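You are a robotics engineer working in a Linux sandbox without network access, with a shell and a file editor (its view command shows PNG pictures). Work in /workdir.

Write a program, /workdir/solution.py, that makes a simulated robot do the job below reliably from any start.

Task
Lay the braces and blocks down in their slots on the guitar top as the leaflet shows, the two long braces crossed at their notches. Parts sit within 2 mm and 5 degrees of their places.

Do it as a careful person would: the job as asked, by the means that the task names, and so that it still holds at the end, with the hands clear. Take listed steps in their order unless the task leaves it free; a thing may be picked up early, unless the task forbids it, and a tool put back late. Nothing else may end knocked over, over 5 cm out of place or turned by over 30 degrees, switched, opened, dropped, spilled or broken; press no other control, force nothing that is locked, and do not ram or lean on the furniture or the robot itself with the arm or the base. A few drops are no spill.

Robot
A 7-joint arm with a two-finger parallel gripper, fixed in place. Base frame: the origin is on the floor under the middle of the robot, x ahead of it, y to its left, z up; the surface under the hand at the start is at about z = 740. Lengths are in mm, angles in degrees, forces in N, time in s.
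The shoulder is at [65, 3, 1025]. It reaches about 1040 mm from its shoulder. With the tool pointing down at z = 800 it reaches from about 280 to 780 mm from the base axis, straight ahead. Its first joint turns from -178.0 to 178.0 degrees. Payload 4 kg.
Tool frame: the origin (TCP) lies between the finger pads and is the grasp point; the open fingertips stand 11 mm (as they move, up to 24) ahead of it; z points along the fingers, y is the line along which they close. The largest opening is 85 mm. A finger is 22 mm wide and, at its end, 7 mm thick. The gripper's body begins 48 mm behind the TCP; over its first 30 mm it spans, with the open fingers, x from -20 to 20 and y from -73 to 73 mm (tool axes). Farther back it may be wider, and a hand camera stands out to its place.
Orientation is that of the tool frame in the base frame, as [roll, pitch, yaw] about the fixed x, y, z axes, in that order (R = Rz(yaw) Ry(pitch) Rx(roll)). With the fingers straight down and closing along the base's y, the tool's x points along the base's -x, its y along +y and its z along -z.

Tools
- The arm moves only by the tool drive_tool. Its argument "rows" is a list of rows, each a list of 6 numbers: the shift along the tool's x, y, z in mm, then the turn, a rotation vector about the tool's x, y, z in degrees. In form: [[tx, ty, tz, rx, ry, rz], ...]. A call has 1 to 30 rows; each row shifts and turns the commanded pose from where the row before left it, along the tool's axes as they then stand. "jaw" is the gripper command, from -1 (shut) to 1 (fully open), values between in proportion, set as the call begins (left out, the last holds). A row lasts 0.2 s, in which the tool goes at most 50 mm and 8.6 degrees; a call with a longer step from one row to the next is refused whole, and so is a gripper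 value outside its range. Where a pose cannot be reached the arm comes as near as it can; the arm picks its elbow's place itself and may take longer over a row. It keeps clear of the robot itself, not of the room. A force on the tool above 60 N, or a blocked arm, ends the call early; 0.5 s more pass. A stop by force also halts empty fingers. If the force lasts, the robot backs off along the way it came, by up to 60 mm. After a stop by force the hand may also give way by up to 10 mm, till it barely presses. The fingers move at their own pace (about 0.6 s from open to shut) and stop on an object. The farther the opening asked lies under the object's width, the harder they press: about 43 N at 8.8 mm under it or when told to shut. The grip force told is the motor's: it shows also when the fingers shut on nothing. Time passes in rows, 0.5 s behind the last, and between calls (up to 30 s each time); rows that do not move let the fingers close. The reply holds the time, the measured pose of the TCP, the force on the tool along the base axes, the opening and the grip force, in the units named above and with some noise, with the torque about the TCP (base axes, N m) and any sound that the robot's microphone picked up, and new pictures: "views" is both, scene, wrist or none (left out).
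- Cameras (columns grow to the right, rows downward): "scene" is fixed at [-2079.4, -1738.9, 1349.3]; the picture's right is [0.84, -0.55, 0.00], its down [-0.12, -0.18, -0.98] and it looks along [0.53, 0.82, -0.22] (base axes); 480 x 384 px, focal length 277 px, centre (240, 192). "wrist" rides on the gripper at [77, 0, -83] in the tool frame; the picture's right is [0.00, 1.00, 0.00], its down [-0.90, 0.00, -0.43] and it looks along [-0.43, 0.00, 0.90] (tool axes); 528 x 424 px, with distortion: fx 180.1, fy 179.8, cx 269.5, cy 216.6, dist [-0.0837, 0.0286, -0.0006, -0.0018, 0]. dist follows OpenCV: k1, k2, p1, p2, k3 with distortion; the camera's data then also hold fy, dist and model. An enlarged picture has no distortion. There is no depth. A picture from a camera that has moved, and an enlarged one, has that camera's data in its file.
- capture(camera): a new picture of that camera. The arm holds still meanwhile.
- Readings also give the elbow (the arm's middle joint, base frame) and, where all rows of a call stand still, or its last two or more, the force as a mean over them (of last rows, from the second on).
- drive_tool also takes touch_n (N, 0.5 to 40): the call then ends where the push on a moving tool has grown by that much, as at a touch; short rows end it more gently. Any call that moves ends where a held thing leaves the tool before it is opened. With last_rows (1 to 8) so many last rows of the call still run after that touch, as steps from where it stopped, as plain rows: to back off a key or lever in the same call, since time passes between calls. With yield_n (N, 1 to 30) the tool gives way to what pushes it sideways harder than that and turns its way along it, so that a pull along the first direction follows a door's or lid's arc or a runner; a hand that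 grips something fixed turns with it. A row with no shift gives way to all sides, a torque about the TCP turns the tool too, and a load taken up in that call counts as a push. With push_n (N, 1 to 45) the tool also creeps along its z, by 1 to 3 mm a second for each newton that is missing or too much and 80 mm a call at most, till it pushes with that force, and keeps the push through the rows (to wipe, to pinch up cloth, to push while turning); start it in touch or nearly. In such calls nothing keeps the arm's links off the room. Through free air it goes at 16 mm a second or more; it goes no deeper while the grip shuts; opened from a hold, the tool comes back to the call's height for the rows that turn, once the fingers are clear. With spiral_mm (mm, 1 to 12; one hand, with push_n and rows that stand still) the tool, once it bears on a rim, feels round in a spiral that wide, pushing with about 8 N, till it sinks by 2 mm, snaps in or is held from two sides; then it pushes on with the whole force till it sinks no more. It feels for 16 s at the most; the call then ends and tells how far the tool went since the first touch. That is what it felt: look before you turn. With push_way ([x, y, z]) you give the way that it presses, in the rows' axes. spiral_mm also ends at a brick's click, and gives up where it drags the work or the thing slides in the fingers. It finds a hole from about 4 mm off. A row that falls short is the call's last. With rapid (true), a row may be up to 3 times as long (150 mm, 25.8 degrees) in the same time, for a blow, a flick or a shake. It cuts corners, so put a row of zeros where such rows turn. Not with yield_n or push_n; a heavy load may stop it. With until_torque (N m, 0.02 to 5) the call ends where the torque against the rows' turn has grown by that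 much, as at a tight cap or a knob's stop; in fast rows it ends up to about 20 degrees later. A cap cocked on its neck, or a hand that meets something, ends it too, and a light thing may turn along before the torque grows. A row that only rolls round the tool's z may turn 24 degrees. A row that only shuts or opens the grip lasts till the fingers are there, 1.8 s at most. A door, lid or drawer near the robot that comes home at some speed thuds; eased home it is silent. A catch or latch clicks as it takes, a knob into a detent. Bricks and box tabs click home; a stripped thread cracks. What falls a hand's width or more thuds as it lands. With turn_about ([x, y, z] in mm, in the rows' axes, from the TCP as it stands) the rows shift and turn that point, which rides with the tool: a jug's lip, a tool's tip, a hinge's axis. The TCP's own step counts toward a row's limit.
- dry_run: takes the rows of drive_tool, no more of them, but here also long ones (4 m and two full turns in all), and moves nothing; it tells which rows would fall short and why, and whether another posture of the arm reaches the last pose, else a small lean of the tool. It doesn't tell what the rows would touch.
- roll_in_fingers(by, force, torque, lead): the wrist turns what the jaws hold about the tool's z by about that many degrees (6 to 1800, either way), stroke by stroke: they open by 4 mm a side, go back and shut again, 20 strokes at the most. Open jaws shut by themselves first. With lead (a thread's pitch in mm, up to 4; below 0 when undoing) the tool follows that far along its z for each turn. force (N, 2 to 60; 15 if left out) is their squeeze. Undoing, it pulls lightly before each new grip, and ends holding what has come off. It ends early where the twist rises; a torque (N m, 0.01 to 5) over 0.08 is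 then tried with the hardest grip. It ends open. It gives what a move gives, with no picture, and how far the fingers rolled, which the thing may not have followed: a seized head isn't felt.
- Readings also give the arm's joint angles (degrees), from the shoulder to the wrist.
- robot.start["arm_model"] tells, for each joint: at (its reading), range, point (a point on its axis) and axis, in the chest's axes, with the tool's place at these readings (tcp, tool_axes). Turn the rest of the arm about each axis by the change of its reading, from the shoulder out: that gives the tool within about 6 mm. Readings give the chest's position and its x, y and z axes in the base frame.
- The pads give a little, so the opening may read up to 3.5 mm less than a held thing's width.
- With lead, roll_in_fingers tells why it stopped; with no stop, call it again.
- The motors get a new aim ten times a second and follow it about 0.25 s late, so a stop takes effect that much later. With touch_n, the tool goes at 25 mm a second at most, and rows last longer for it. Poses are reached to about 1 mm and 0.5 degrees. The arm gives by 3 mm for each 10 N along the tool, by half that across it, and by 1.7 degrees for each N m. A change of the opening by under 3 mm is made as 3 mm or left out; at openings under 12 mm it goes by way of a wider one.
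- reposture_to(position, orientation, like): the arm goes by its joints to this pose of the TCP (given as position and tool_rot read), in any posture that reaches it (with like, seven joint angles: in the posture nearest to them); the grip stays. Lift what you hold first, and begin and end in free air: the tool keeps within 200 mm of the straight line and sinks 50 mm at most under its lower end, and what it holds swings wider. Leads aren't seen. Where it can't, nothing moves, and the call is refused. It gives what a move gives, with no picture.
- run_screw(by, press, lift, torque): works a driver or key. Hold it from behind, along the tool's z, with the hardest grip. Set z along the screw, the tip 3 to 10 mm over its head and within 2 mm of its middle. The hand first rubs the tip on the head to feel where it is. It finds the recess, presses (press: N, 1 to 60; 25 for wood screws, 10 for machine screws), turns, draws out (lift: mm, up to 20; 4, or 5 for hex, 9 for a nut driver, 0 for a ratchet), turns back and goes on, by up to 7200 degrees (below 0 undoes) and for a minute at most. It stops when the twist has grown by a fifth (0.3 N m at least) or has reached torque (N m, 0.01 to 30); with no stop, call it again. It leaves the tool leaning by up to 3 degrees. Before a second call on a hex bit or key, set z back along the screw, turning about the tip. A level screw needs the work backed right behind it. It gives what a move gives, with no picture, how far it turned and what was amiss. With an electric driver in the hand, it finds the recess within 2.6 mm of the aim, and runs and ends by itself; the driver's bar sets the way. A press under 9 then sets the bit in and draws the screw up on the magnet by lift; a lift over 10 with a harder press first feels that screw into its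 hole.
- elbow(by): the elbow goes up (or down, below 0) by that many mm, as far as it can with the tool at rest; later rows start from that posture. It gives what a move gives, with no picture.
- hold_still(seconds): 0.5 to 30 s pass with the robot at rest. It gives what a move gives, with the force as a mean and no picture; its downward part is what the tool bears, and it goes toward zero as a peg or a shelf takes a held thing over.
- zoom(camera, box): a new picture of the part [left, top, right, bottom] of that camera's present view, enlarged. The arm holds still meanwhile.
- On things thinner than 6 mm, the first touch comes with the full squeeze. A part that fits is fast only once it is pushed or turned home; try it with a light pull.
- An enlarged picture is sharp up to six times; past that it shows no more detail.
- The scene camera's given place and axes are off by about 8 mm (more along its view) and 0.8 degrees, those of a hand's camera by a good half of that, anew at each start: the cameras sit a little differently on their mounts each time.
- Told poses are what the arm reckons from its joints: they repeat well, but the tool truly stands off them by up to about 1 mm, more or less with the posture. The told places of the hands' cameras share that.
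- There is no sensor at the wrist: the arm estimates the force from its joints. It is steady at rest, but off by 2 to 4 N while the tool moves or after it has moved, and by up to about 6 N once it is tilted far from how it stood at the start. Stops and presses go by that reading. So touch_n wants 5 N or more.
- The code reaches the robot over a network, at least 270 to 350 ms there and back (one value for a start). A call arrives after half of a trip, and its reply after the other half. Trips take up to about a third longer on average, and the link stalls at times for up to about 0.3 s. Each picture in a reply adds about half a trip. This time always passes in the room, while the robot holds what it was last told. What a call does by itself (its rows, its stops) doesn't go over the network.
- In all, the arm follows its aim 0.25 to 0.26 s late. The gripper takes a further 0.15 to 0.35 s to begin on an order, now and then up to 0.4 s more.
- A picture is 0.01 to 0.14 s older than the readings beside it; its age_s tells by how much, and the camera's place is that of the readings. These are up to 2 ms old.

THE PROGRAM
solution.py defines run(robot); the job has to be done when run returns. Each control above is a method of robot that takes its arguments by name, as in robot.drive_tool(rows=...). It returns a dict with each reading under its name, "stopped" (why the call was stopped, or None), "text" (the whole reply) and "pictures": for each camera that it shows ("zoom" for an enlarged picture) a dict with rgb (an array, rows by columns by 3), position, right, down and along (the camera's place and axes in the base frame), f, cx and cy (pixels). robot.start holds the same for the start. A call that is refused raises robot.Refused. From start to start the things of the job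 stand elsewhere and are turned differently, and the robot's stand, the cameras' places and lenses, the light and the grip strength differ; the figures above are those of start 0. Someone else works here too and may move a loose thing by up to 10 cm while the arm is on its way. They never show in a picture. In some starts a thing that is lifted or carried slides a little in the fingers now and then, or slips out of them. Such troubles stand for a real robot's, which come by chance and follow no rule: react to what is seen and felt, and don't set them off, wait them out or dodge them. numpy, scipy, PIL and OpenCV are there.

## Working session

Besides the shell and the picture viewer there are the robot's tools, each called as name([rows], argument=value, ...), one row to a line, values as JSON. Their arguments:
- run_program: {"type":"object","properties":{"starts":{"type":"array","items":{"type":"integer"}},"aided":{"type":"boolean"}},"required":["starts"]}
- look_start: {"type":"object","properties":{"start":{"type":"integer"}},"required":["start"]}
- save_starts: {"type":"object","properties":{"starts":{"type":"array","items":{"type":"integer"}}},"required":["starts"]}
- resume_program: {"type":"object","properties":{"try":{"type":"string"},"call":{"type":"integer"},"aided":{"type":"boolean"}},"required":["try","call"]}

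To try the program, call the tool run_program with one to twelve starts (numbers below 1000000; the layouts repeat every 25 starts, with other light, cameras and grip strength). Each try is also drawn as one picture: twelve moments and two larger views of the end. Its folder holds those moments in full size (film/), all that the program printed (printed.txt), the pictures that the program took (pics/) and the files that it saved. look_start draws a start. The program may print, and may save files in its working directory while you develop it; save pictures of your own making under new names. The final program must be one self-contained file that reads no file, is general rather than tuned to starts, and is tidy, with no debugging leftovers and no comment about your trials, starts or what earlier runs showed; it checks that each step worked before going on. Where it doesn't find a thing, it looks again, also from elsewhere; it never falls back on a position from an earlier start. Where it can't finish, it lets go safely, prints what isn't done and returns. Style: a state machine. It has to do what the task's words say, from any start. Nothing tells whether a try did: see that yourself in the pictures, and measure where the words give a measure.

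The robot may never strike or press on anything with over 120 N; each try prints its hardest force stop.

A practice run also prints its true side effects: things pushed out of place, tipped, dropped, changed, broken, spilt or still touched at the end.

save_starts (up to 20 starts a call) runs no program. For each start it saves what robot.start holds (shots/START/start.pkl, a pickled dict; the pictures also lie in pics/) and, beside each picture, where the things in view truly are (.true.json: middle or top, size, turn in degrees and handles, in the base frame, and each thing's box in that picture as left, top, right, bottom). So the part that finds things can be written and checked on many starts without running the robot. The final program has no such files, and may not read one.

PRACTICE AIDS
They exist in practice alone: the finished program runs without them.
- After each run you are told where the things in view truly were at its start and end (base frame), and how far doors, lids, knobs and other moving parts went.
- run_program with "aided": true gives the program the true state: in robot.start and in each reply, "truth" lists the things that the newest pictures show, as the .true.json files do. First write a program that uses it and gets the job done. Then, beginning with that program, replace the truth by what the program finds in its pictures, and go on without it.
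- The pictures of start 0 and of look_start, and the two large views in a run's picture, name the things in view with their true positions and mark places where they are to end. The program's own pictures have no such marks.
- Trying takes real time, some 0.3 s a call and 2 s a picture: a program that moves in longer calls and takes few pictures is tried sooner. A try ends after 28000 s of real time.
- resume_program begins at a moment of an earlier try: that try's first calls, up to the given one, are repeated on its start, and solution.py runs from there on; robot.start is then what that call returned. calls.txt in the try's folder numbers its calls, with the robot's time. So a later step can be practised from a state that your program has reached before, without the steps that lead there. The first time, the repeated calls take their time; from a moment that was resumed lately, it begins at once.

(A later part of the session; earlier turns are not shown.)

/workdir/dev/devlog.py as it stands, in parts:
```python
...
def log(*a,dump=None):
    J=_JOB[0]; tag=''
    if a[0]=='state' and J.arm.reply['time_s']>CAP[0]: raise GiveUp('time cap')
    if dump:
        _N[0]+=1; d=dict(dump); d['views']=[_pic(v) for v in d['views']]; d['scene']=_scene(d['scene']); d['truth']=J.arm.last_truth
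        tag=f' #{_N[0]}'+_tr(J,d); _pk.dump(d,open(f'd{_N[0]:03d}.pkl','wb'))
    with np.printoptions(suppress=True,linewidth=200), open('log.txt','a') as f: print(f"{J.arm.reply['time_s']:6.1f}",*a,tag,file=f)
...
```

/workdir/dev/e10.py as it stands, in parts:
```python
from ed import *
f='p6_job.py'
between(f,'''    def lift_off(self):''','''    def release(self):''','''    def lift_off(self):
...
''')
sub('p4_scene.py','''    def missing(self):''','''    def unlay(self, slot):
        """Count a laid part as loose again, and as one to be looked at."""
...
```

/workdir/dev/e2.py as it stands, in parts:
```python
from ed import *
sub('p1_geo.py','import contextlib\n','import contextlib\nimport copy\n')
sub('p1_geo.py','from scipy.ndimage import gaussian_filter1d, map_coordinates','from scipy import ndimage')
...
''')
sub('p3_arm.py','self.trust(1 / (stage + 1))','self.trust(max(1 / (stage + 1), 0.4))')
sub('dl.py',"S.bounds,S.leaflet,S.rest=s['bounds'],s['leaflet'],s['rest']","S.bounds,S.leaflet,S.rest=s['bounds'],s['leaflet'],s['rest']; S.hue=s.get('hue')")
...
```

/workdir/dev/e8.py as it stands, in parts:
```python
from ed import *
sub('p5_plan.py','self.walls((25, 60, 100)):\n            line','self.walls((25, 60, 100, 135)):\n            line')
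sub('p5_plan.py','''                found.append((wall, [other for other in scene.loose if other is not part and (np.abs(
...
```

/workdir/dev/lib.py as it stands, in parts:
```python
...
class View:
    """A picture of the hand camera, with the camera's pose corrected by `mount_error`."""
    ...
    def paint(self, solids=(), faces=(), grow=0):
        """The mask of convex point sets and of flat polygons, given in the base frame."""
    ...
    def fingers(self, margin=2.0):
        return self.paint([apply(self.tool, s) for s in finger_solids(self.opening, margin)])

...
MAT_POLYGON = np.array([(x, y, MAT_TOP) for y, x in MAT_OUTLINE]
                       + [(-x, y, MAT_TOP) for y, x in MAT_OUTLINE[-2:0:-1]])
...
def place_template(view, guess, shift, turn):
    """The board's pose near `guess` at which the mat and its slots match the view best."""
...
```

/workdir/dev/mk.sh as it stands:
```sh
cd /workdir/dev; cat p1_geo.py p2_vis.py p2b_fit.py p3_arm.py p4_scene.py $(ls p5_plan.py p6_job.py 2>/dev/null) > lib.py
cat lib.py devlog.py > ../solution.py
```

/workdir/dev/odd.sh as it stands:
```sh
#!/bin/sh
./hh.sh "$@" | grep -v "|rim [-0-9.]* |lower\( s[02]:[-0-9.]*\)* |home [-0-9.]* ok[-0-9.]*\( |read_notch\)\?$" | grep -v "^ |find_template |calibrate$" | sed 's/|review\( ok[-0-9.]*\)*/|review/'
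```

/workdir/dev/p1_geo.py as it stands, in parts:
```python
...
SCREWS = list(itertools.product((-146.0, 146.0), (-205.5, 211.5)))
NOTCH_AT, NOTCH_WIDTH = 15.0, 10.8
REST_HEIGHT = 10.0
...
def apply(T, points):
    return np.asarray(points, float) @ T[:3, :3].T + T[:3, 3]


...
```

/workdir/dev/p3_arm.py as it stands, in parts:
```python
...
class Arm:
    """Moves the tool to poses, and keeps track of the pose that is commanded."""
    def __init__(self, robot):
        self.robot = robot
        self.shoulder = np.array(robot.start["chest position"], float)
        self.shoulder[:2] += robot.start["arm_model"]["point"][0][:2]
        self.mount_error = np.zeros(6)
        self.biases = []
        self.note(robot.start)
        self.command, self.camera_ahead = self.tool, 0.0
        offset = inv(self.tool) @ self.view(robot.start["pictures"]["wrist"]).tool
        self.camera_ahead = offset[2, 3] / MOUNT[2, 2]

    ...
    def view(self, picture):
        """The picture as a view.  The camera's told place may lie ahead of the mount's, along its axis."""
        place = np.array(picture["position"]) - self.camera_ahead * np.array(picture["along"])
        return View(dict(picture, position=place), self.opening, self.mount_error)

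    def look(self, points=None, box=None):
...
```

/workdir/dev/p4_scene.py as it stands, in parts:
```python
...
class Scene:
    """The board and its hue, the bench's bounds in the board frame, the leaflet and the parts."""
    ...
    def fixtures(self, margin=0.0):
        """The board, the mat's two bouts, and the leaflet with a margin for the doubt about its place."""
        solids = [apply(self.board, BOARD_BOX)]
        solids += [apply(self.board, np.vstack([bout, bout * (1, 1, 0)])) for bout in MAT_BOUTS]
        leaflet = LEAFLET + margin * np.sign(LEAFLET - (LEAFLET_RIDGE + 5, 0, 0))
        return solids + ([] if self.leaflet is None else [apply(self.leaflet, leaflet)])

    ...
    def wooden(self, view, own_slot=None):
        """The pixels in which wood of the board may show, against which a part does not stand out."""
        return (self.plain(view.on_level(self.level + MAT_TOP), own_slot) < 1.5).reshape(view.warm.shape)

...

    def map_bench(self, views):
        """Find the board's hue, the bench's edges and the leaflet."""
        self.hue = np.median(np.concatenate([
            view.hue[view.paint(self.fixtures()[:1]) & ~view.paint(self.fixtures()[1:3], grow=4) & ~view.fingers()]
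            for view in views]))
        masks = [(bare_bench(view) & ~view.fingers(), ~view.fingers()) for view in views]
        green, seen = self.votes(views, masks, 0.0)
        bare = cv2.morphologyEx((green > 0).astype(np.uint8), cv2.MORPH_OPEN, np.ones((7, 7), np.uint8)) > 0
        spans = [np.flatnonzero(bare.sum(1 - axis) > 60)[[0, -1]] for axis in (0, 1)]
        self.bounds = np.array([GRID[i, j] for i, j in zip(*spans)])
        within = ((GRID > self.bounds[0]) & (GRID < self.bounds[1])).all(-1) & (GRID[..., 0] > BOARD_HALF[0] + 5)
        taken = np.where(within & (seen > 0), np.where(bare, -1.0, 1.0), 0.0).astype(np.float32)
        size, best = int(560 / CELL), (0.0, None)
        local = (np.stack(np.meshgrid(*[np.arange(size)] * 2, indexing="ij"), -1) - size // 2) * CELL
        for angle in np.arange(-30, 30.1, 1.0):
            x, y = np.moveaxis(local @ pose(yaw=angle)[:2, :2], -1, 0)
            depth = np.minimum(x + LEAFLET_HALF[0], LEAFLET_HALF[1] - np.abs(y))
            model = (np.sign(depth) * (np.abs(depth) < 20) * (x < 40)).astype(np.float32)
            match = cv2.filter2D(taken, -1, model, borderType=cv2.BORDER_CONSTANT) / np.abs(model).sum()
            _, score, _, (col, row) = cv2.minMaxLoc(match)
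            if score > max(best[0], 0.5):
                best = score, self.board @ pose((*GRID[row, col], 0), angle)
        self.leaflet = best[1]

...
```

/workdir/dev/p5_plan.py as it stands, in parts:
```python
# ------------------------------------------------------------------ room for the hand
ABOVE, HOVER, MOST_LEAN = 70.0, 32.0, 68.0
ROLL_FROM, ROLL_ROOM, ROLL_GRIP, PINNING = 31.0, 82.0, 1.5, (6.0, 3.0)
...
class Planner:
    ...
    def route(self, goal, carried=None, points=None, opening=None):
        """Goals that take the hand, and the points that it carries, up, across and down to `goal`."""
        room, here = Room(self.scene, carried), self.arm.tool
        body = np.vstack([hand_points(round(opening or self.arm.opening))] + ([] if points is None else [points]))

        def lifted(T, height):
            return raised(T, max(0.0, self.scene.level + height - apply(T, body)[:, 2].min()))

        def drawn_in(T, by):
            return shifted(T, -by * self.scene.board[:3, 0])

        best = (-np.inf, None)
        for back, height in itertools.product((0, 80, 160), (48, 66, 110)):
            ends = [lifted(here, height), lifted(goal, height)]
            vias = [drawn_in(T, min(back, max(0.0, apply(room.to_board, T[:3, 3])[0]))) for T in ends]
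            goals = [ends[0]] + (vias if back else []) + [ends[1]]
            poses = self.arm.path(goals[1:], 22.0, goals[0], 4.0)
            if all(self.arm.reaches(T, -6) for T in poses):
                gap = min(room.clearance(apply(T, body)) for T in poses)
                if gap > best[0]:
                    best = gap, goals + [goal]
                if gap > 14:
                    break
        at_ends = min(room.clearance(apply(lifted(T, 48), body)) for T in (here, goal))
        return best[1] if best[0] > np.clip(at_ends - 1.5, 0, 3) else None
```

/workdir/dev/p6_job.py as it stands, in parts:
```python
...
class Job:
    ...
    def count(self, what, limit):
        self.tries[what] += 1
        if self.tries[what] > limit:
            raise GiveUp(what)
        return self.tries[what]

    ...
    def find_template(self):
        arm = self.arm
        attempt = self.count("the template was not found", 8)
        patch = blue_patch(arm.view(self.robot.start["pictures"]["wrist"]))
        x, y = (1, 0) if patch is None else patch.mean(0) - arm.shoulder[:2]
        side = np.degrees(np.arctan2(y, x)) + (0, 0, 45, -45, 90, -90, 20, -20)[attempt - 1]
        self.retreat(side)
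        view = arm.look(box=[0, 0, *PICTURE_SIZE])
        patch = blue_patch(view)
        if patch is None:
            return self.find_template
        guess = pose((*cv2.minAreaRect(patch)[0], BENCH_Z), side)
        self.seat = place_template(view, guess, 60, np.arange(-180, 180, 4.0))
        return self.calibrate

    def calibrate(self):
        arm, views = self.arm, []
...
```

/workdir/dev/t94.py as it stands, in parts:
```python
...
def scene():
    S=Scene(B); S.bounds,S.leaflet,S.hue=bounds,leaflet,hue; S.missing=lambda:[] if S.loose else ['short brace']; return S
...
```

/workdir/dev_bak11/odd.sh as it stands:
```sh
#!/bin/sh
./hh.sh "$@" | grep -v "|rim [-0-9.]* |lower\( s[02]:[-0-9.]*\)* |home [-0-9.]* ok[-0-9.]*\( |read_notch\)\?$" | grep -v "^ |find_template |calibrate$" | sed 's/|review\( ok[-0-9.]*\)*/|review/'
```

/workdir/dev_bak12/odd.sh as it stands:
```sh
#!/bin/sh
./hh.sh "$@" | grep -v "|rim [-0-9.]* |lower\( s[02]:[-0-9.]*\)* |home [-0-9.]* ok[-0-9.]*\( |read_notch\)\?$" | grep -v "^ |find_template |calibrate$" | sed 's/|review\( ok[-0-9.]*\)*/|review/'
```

```bash
cd /workdir/dev; python3 - <<'EOF'
def sub(f,old,new):
    t=open(f).read(); assert t.count(old)==1,(f,old); open(f,'w').write(t.replace(old,new))
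sub('p1_geo.py','''NOTCH_AT, NOTCH_WIDTH''','''BOARD_COLOUR, MAT_COLOUR = (127, 92, 61), (71, 96, 122)
NOTCH_AT, NOTCH_WIDTH''')
sub('p3_arm.py','''        self.mount_error = np.zeros(6)
''','''        self.mount_error, self.colour_gains = np.zeros(6), np.ones(3)
''')
sub('p3_arm.py','''        """The picture as a view.  The camera's told place may lie ahead of the mount's, along its axis."""
        place = np.array(picture["position"]) - self.camera_ahead * np.array(picture["along"])
        return View(dict(picture, position=place), self.opening, self.mount_error)
''','''        """The picture as a view without colour cast.  The camera's told place may lie ahead of the mount's."""
        place = np.array(picture["position"]) - self.camera_ahead * np.array(picture["along"])
        rgb = np.asarray(picture["rgb"], float)
        overexposed = np.clip((rgb - 235) / 20, 0, 1)
        rgb = np.minimum(rgb * np.maximum(self.colour_gains, 1 - (1 - overexposed) * (1 - self.colour_gains)), 255)
        return View(dict(picture, rgb=rgb, position=place), self.opening, self.mount_error)
''')
sub('p4_scene.py','''    def map_bench(self, views):
''','''    def colour_gains(self, view):
        """The gains of red, green and blue that give the board and the mat their colours in neutral light."""
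        board = view.paint(self.fixtures()[:1]) & ~view.paint(self.fixtures()[1:3], grow=2)
        mat = view.paint(faces=[apply(self.board, MAT_POLYGON)]) & ~self.wooden(view)
        gains = np.ones(3)
        for mask, colour in ((board, BOARD_COLOUR), (mat, MAT_COLOUR)):
            pixels = view.rgb[ndimage.binary_erosion(mask, iterations=2) & ~view.fingers()]
            if len(pixels) > 100:
                gains *= np.sqrt(colour / np.maximum(np.median(pixels, 0), 1))
        return np.clip(gains / gains[1], 0.65, 1.5)

    def map_bench(self, views):
''')
sub('p6_job.py','''        attempt = self.count("the template was not found", 8)
''','''        attempt, arm.colour_gains = self.count("the template was not found", 8), np.ones(3)
''')
sub('p6_job.py','''        self.seat = place_template(view, guess, 60, np.arange(-180, 180, 4.0))
''','''        self.seat = place_template(view, guess, 60, np.arange(-180, 180, 4.0))
        arm.colour_gains = Scene(self.seat).colour_gains(view)
        log('gains', arm.colour_gains.round(2))
''')
sub('p5_plan.py','''        """Goals that take the hand, and the points that it carries, up, across and down to `goal`."""
''','''        """Goals that take the hand, and the points that it carries, up, across and down to `goal`.

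        A carried part first leaves the bench's front edge, so that a slip would not send it to the floor."""
''')
sub('p5_plan.py','''        best = (-np.inf, None)
        for back, height in itertools.product((0, 80, 160), (48, 66, 110)):
            ends = [lifted(here, height), lifted(goal, height)]
            vias = [drawn_in(T, min(back, max(0.0, apply(room.to_board, T[:3, 3])[0]))) for T in ends]
            goals = [ends[0]] + (vias if back else []) + [ends[1]]
''','''        best, backs = (-np.inf, None), [0, 80, 160]
        if points is not None and np.linalg.norm((goal - here)[:2, 3]) > 100:
            from_edge = apply(room.to_board, here[:3, 3])[0] - self.scene.bounds[0, 0]
            backs = [from_edge - EDGE_BERTH] * bool(from_edge < EDGE_BERTH - 15) + backs
        for back, height in itertools.product(backs, (48, 66, 110)):
            ends = [lifted(here, height), lifted(goal, height)]
            vias = [drawn_in(T, min(back, max(0.0, apply(room.to_board, T[:3, 3])[0]))) for T in ends]
            goals = [ends[0]] + (vias if back > 0 else vias[:1] if back < 0 else []) + [ends[1]]
''')
sub('p5_plan.py','''ABOVE, HOVER, MOST_LEAN = 70.0, 32.0, 68.0''','''ABOVE, HOVER, MOST_LEAN, EDGE_BERTH = 70.0, 32.0, 68.0, 170.0''')
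EOF
sed -n '/best, backs = /,$p' p5_plan.py
```

```text
        best, backs = (-np.inf, None), [0, 80, 160]
        if points is not None and np.linalg.norm((goal - here)[:2, 3]) > 100:
            from_edge = apply(room.to_board, here[:3, 3])[0] - self.scene.bounds[0, 0]
            backs = [from_edge - EDGE_BERTH] * bool(from_edge < EDGE_BERTH - 15) + backs
        for back, height in itertools.product(backs, (48, 66, 110)):
            ends = [lifted(here, height), lifted(goal, height)]
            vias = [drawn_in(T, min(back, max(0.0, apply(room.to_board, T[:3, 3])[0]))) for T in ends]
            goals = [ends[0]] + (vias if back > 0 else vias[:1] if back < 0 else []) + [ends[1]]
            poses = self.arm.path(goals[1:], 22.0, goals[0], 4.0)
            if all(self.arm.reaches(T, -6) for T in poses):
                gap = min(room.clearance(apply(T, body)) for T in poses)
                if gap > best[0]:
                    best = gap, goals + [goal]
                if gap > 14:
                    break
        at_ends = min(room.clearance(apply(lifted(T, 48), body)) for T in (here, goal))
        return best[1] if best[0] > np.clip(at_ends - 1.5, 0, 3) else None
```

```bash
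cd /workdir/dev; python3 - <<'EOF'
def sub(f,old,new):
    t=open(f).read(); assert t.count(old)==1,(f,old); open(f,'w').write(t.replace(old,new))
sub('p3_arm.py','''rgb * np.maximum(self.colour_gains, 1 - (1 - overexposed) * (1 - self.colour_gains)), 255)''','''rgb * (self.colour_gains + overexposed * np.maximum(1 - self.colour_gains, 0)), 255)''')
sub('p5_plan.py','''            backs = [from_edge - EDGE_BERTH] * bool(from_edge < EDGE_BERTH - 15) + backs
''','''            if from_edge < EDGE_BERTH - 15:
                backs.insert(0, from_edge - EDGE_BERTH)
''')
EOF
python3 fin.py /tmp/fin_test.py; sh mk.sh; cat >> ../solution.py <<'EOF'
_note=Arm.note
def note(self,reply):
    if _JOB and reply.get('stopped') and 'as much as was asked' not in reply['stopped']: self.reply=reply; log('STOPPED',reply['stopped'][:110],reply['force'])
    return _note(self,reply)
Arm.note=note
EOF
```

```text
unused local votes count
unused local votes count
2264 lines; over 120: 1
```

run_program(starts=[144,146,81,117], aided=true)

```text
start 144: the program ran to its end; ended at 902 s after 506 calls; force stops 0; side effects: none; picture: runs/081_start144/film.png
truly, at the start (base frame, mm): long lower brace middle [202.0, 626.0, 748.0], turned 41.0 degrees; long upper brace middle [610.0, 239.0, 748.0], turned 54.0 degrees; thick brace middle [187.0, 673.0, 749.0], turned 45.0 degrees; tone bar middle [576.0, 27.0, 747.0], turned 69.0 degrees; tone bar middle [611.0, 454.0, 747.0], turned -50.0 degrees; short brace middle [557.0, 79.0, 745.0], turned 42.0 degrees; short brace middle [488.0, 187.0, 745.0], turned 40.0 degrees; short brace middle [113.0, 648.0, 745.0], turned 48.0 degrees; short brace middle [671.0, 206.0, 745.0], turned 46.0 degrees; short brace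 middle [165.0, 742.0, 745.0], turned 73.0 degrees; neck block middle [733.0, 192.0, 760.0], turned 139.0 degrees; tail block middle [644.0, 130.0, 760.0], turned 41.0 degrees
truly, at the end (base frame, mm): long lower brace middle [381.0, 416.0, 763.0], turned -3.0 degrees; long upper brace middle [367.0, 402.0, 763.0], turned -87.0 degrees; thick brace middle [270.0, 511.0, 764.0], turned 45.0 degrees; tone bar middle [459.0, 349.0, 762.0], turned 21.0 degrees; tone bar middle [467.0, 310.0, 762.0], turned -159.0 degrees; short brace middle [259.0, 449.0, 760.0], turned 135.0 degrees; short brace middle [333.0, 523.0, 760.0], turned 135.0 degrees; short brace middle [482.0, 446.0, 760.0], turned 87.0 degrees; short brace middle [333.0, 348.0, 760.0], turned 3.0 degrees; short brace middle [336.0, 299.0, 760.0], turned 3.0 degrees; short brace middle [434.0, 450.0, 760.0], turned 87.0 degrees; flat strip middle [254.0, 529.0, 759.0], turned 45.0 degrees; neck block middle [234.0, 548.0, 775.0], turned -135.0 degrees; tail block middle [503.0, 280.0, 775.0], turned 45.0 degrees; bridge plate middle [412.0, 370.0, 757.0], turned 45.0 degrees; square cleat middle [440.0, 255.0, 758.0], turned 0.0 degrees
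All braces and blocks lie in their slots.

start 146: the program ran to its end; ended at 1485 s after 770 calls; force stops 0; side effects: none; picture: runs/081_start146/film.png
truly, at the start (base frame, mm): long lower brace middle [530.0, 337.0, 748.0], turned -2.0 degrees; long upper brace middle [496.0, -168.0, 748.0], turned -1.0 degrees; thick brace middle [548.0, 373.0, 749.0], turned 3.0 degrees; tone bar middle [370.0, -273.0, 747.0], turned -112.0 degrees; tone bar middle [674.0, -386.0, 747.0], turned 136.0 degrees; short brace middle [454.0, -215.0, 745.0], turned 22.0 degrees; short brace middle [342.0, 368.0, 745.0], turned -27.0 degrees; short brace middle [442.0, -263.0, 745.0], turned -34.0 degrees; short brace middle [567.0, 456.0, 745.0], turned 4.0 degrees; short brace middle [644.0, -209.0, 745.0], turned 3.0 degrees; short brace middle [733.0, 394.0, 745.0], turned -16.0 degrees; flat strip middle [621.0, 575.0, 744.0], turned 13.0 degrees; neck block middle [710.0, -285.0, 760.0], turned 18.0 degrees; tail block middle [602.0, -307.0, 760.0], turned -172.0 degrees; bridge plate middle [367.0, 423.0, 752.0], turned 26.0 degrees; plate rest middle [367.0, 423.0, 745.0], turned 26.0 degrees
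truly, at the end (base frame, mm): long lower brace middle [512.0, 74.0, 763.0], turned -48.0 degrees; long upper brace middle [492.0, 74.0, 763.0], turned -132.0 degrees; thick brace middle [503.0, 220.0, 764.0], turned 0.0 degrees; tone bar middle [499.0, -61.0, 762.0], turned -24.0 degrees; tone bar middle [520.0, -27.0, 762.0], turned 156.0 degrees; short brace middle [399.0, 23.0, 760.0], turned 138.0 degrees; short brace middle [432.0, 61.0, 760.0], turned -42.0 degrees; short brace middle [606.0, 23.0, 760.0], turned 42.0 degrees; short brace middle [555.0, 185.0, 760.0], turned 90.0 degrees; short brace middle [451.0, 185.0, 760.0], turned 90.0 degrees; short brace middle [574.0, 61.0, 760.0], turned 42.0 degrees; flat strip middle [503.0, 243.0, 759.0], turned 0.0 degrees; neck block middle [504.0, 272.0, 775.0], turned 0.0 degrees; tail block middle [503.0, -107.0, 775.0], turned 180.0 degrees; bridge plate middle [503.0, 20.0, 757.0], turned 0.0 degrees; square cleat middle [440.0, -81.0, 758.0], turned -45.0 degrees
The short brace has slipped out of the fingers.
The short brace has slipped out of the fingers.
All braces and blocks lie in their slots.

start 81: the program ran to its end; ended at 1046 s after 553 calls; force stops 0; side effects: none; picture: runs/081_start81/film.png
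truly, at the start (base frame, mm): long upper brace middle [463.0, 227.0, 748.0], turned 47.0 degrees; tone bar middle [422.0, 127.0, 747.0], turned 50.0 degrees; tone bar middle [644.0, 341.0, 747.0], turned 122.0 degrees; short brace middle [575.0, 136.0, 745.0], turned 50.0 degrees; short brace middle [524.0, 236.0, 745.0], turned 55.0 degrees; short brace middle [639.0, 263.0, 745.0], turned 10.0 degrees; neck block middle [700.0, 137.0, 760.0], turned -165.0 degrees; tail block middle [585.0, 51.0, 760.0], turned 87.0 degrees; square cleat middle [513.0, 36.0, 743.0], turned -142.0 degrees
truly, at the end (base frame, mm): long lower brace middle [310.0, 415.0, 763.0], turned -3.0 degrees; long upper brace middle [297.0, 402.0, 763.0], turned -87.0 degrees; thick brace middle [201.0, 511.0, 764.0], turned 45.0 degrees; tone bar middle [387.0, 349.0, 762.0], turned 21.0 degrees; tone bar middle [396.0, 310.0, 762.0], turned -159.0 degrees; short brace middle [261.0, 348.0, 760.0], turned 3.0 degrees; short brace middle [363.0, 449.0, 760.0], turned 87.0 degrees; short brace middle [262.0, 523.0, 760.0], turned 135.0 degrees; short brace middle [266.0, 299.0, 760.0], turned 3.0 degrees; short brace middle [188.0, 450.0, 760.0], turned 135.0 degrees; short brace middle [412.0, 446.0, 760.0], turned 87.0 degrees; flat strip middle [183.0, 529.0, 759.0], turned 45.0 degrees; neck block middle [163.0, 548.0, 775.0], turned -135.0 degrees; tail block middle [432.0, 280.0, 775.0], turned 45.0 degrees; bridge plate middle [341.0, 370.0, 757.0], turned 45.0 degrees; square cleat middle [369.0, 255.0, 758.0], turned 180.0 degrees
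All braces and blocks lie in their slots.

start 117: the program ran to its end; ended at 912 s after 498 calls; force stops 0; side effects: none; picture: runs/081_start117/film.png
truly, at the start (base frame, mm): long lower brace middle [435.0, 311.0, 748.0], turned 1.0 degrees; long upper brace middle [434.0, -237.0, 748.0], turned 0.0 degrees; thick brace middle [496.0, 355.0, 749.0], turned 0.0 degrees; tone bar middle [465.0, -285.0, 747.0], turned 178.0 degrees; tone bar middle [748.0, -314.0, 747.0], turned 32.0 degrees; short brace middle [427.0, 412.0, 745.0], turned -15.0 degrees; short brace middle [594.0, -281.0, 745.0], turned -22.0 degrees; short brace middle [509.0, 398.0, 745.0], turned 25.0 degrees; short brace middle [677.0, -216.0, 745.0], turned -6.0 degrees; short brace middle [605.0, 402.0, 745.0], turned 35.0 degrees; flat strip middle [528.0, 489.0, 744.0], turned 148.0 degrees; neck block middle [550.0, -380.0, 760.0], turned -164.0 degrees; tail block middle [458.0, -388.0, 760.0], turned -103.0 degrees; bridge plate middle [325.0, 385.0, 752.0], turned -11.0 degrees; plate rest middle [325.0, 385.0, 745.0], turned -11.0 degrees; bracing leaflet middle [792.0, 92.0, 873.0], turned -96.0 degrees
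truly, at the end (base frame, mm): long lower brace middle [463.0, 24.0, 763.0], turned -48.0 degrees; long upper brace middle [443.0, 24.0, 763.0], turned -132.0 degrees; thick brace middle [454.0, 170.0, 764.0], turned 0.0 degrees; tone bar middle [471.0, -78.0, 762.0], turned 156.0 degrees; tone bar middle [448.0, -111.0, 762.0], turned -24.0 degrees; short brace middle [350.0, -27.0, 760.0], turned -42.0 degrees; short brace middle [555.0, -28.0, 760.0], turned 42.0 degrees; short brace middle [505.0, 134.0, 760.0], turned 90.0 degrees; short brace middle [524.0, 11.0, 760.0], turned 42.0 degrees; short brace middle [382.0, 11.0, 760.0], turned -42.0 degrees; short brace middle [401.0, 134.0, 760.0], turned 90.0 degrees; flat strip middle [454.0, 194.0, 759.0], turned -180.0 degrees; neck block middle [453.0, 222.0, 775.0], turned -180.0 degrees; tail block middle [453.0, -157.0, 775.0], turned 0.0 degrees; bridge plate middle [453.0, -30.0, 757.0], turned 0.0 degrees; square cleat middle [391.0, -131.0, 758.0], turned -45.0 degrees
All braces and blocks lie in their slots.
```

```bash
cd /workdir/dev && cat fin.py && python3 fin.py; awk 'length>120 {print FILENAME": "FNR": "$0}' p1_geo.py p2_vis.py p2b_fit.py p3_arm.py p4_scene.py p5_plan.py p6_job.py /workdir/solution.py; wc /workdir/solution.py
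```

```text
import re,ast,sys
parts='p1_geo p2_vis p2b_fit p3_arm p4_scene p5_plan p6_job'.split()
t='\n\n\n'.join(open(f'/workdir/dev/{p}.py').read().strip('\n') for p in parts)+'\n'
t=''.join(l for l in t.splitlines(True) if not re.match(r'\s*log\(',l))
# `known` is only needed by the development log
t=t.replace('        known = len(scene.loose)\n        scene.find_parts(views, fallen=True, close=True)','        scene.find_parts(views, fallen=True, close=True)')
assert 'log(' not in t
open(sys.argv[1] if len(sys.argv)>1 else '/workdir/solution.py','w').write(t)
tree=ast.parse(t)
names=[n.id for n in ast.walk(tree) if isinstance(n,ast.Name) and isinstance(n.ctx,ast.Load)]+[n.attr for n in ast.walk(tree) if isinstance(n,ast.Attribute) and isinstance(n.ctx,ast.Load)]
for n in ast.walk(tree):
    if isinstance(n,(ast.FunctionDef,ast.ClassDef)) and n.name not in names and not n.name.startswith('__'): print('unused def',n.name)
    if isinstance(n,ast.Attribute) and isinstance(n.ctx,ast.Store) and n.attr not in names: print('unused attr',n.attr)
    if isinstance(n,ast.FunctionDef):
        ld={m.id for m in ast.walk(n) if isinstance(m,ast.Name) and isinstance(m.ctx,ast.Load)}
        for m in ast.walk(n):
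            if isinstance(m,ast.Name) and isinstance(m.ctx,ast.Store) and m.id not in ld and m.id!='_': print('unused local',n.name,m.id)
        for a in n.args.args:
            if a.arg not in ld and a.arg!='self': print('unused arg',n.name,a.arg)
for n in tree.body:
    if isinstance(n,ast.Assign):
        for m in ast.walk(n):
            if isinstance(m,ast.Name) and isinstance(m.ctx,ast.Store) and m.id not in names: print('unused global',m.id)
L=t.splitlines(); print(len(L),'lines; over 120:',sum(len(l)>120 for l in L))
unused local votes count
unused local votes count
2264 lines; over 120: 1
p4_scene.py: 253:         hidden = self.covered(view, *without) | self.off_bench(view, self.fixtures(LEAFLET_DOUBT)[3:] + self.rest_bars())
p6_job.py: 168:         log('   look', untwist(inv(part.pose) @ T).round(2)[[0, 1, 5]], round(truth, 2), dump=dict(views=[view], scene=scene, kind=part.kind, pose=part.pose))
p6_job.py: 181:         log('   inhand', untwist(inv(self.arm.tool @ self.held) @ part.pose).round(2)[[0, 1, 5]], round(_, 2), self.arm.opening, dump=dict(views=[view], held=self.held, kind=part.kind, scene=scene))
p6_job.py: 208:             log('   sink', round(ledge, 1), len(legs), untwist(inv(T @ inv(self.held)) @ arm.tool).round(2), arm.reply["force"])
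p6_job.py: 254:         log('   check', np.round([along, across, turn], 2), round(share, 2), 'wrong', wrong, int(allowed), 'slot', slot, 'end', round(higher_end, 1), len(views))
p6_job.py: 328:         log('found', len(scene.loose), [p.kind[:6] + f' {p.pose[2, 2]:.2f}' for p in scene.loose if p.doubt == 'stance'], dump=dict(views=views, scene=scene))
p6_job.py: 377:                 log('SLOT', self.slot, kind, 'cost', round(_, 1), [round(float(v)) for v in self.grasp[1:-1]], purpose[:4], np.round(hand_angles(inv(self.part.pose) @ self.grasp.tool)))
p6_job.py: 407:         log('examined', [(p.kind, p.pose[2, :3].round(2), (p.middle - part.middle).round()) for p in scene.loose[known:]], dump=dict(views=views, scene=scene))
p6_job.py: 523:             log('   peck', along, across, untwist(inv(T @ inv(self.held)) @ arm.tool).round(2), arm.reply["force"], bool(arm.reply["stopped"]))
p6_job.py: 628:         log('   clear', part.kind, untwist(inv(self.scene.board) @ part.pose).round(), self.grasp and np.round(self.grasp[1:-1]))
/workdir/solution.py: 965:         hidden = self.covered(view, *without) | self.off_bench(view, self.fixtures(LEAFLET_DOUBT)[3:] + self.rest_bars())
  2264  14988 122538 /workdir/solution.py
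```

```bash
cd /workdir/dev && sed -n 245,260p p4_scene.py; ./odd.sh 081_start81 | head -60
```

```text
    def evidence_by_hue(self, view, dark, *without):
        """The like for a dark or a light part that may lie anywhere, also on the template."""
        brown = view.paint(self.fixtures()[:1], grow=3) & ~view.paint(faces=[apply(self.board, MAT_POLYGON)])
        brown |= view.paint([apply(self.board, sound_hole(1.5, MAT_TOP))], grow=1)
        tinted = view.hue > self.hue + 0.05 * brown if dark else view.hue < self.hue - 0.06
        tinted &= (view.yellow > 0.08 * view.brightness + 3) & ~bare_bench(view)
        tinted = ndimage.binary_opening(tinted, np.ones((3, 3)))
        hidden = self.covered(view, *without) | self.off_bench(view, self.fixtures(LEAFLET_DOUBT)[3:] + self.rest_bars())
        unknown = hidden if dark else hidden | self.pale(view)
        grown = ndimage.binary_dilation(tinted)
        return view.showing(grown if dark else tinted), unknown, tinted & ~unknown, ~grown & ~hidden

    def settled(self, kind, T):
        """T, raised as far as the part would else be sunk into the mat."""
        points = apply(T, SHAPES[kind].points)
 |find_template
12 gains [1.14 1. 0.87] |calibrate
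44 level 739.588733275174 [-2.65 -0.34 0.88 0.51 0.01 -0.13] |survey
69 found 16 [] #1
69 SLOT 0 flat strip cost 4.1 [28, 16, 10, 0] move [-0. 10. 0] look 1.0 #2 grip 16.0 |set_down -0.1
205 SLOT 2 bridge plate cost 2.9 [34, 22, 0, 0] lay [0. -0. 0] look 0.99 #11 grip 22.0 |lower 2.4 |home 0.3 ok0.0
406 SLOT 6 short brace cost 0.3 [19, 7, 0, 0] lay [180. 0. -0] look 1.0 #27 grip 0.0
429 examined [short brace, [0, 0, 1], [38, 38, -0]] #28
476 SLOT 7 short brace cost 3.4 [19, 7, 12, 0] lay [-180. 12. -0] look 1.0 #33 grip 6.8 |rim -0.5 |lower s0:1.5 s0:0.2 |home 0.3 ok-1.0 |make_room look 1.0 #37 grip 7.2 |set_down -0.4
600 SLOT 9 thick brace cost 2.1 [24, 12, 0, 0] lay [-0. 0. 0] look 1.0 #42 grip 12.0 |rim 1.6 0.2 |lower s0:3.9 s2:1.3 s0:1.1 s2:1.0 s4:0.7 |home 0.6 ok-0.2
768 notch [0.18 0.91 0.05 0.13] #54
820 notch [0.08 0.01 0.08 0.43] #59
820 SLOT 13 long upper brace cost 2.2 [21, 9, 0, 0] lay [-0. -0. -0] look 1.0 #60 grip 9.2 |cross p4.6 |lower s0:2.7 s2:2.5 s0:2.2 s2:2.1 s4:-0.2 |home 0.1 ok0.5
946 SLOT 15 neck block cost 0.1 [40, 28, 0, 0] lay [-180. -0. 0] look 1.0 #68 grip 28.0 |rim 1.7 1.5 |lift_off |rim 0.1 |lower s0:1.3 s0:0.4 |home 0.3 ok-0.4 |review check [-0.13 0.52 0.22] 1.0 wrong 0 60 slot 4 end 2.4 5 ok0.2 ok0.7
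```

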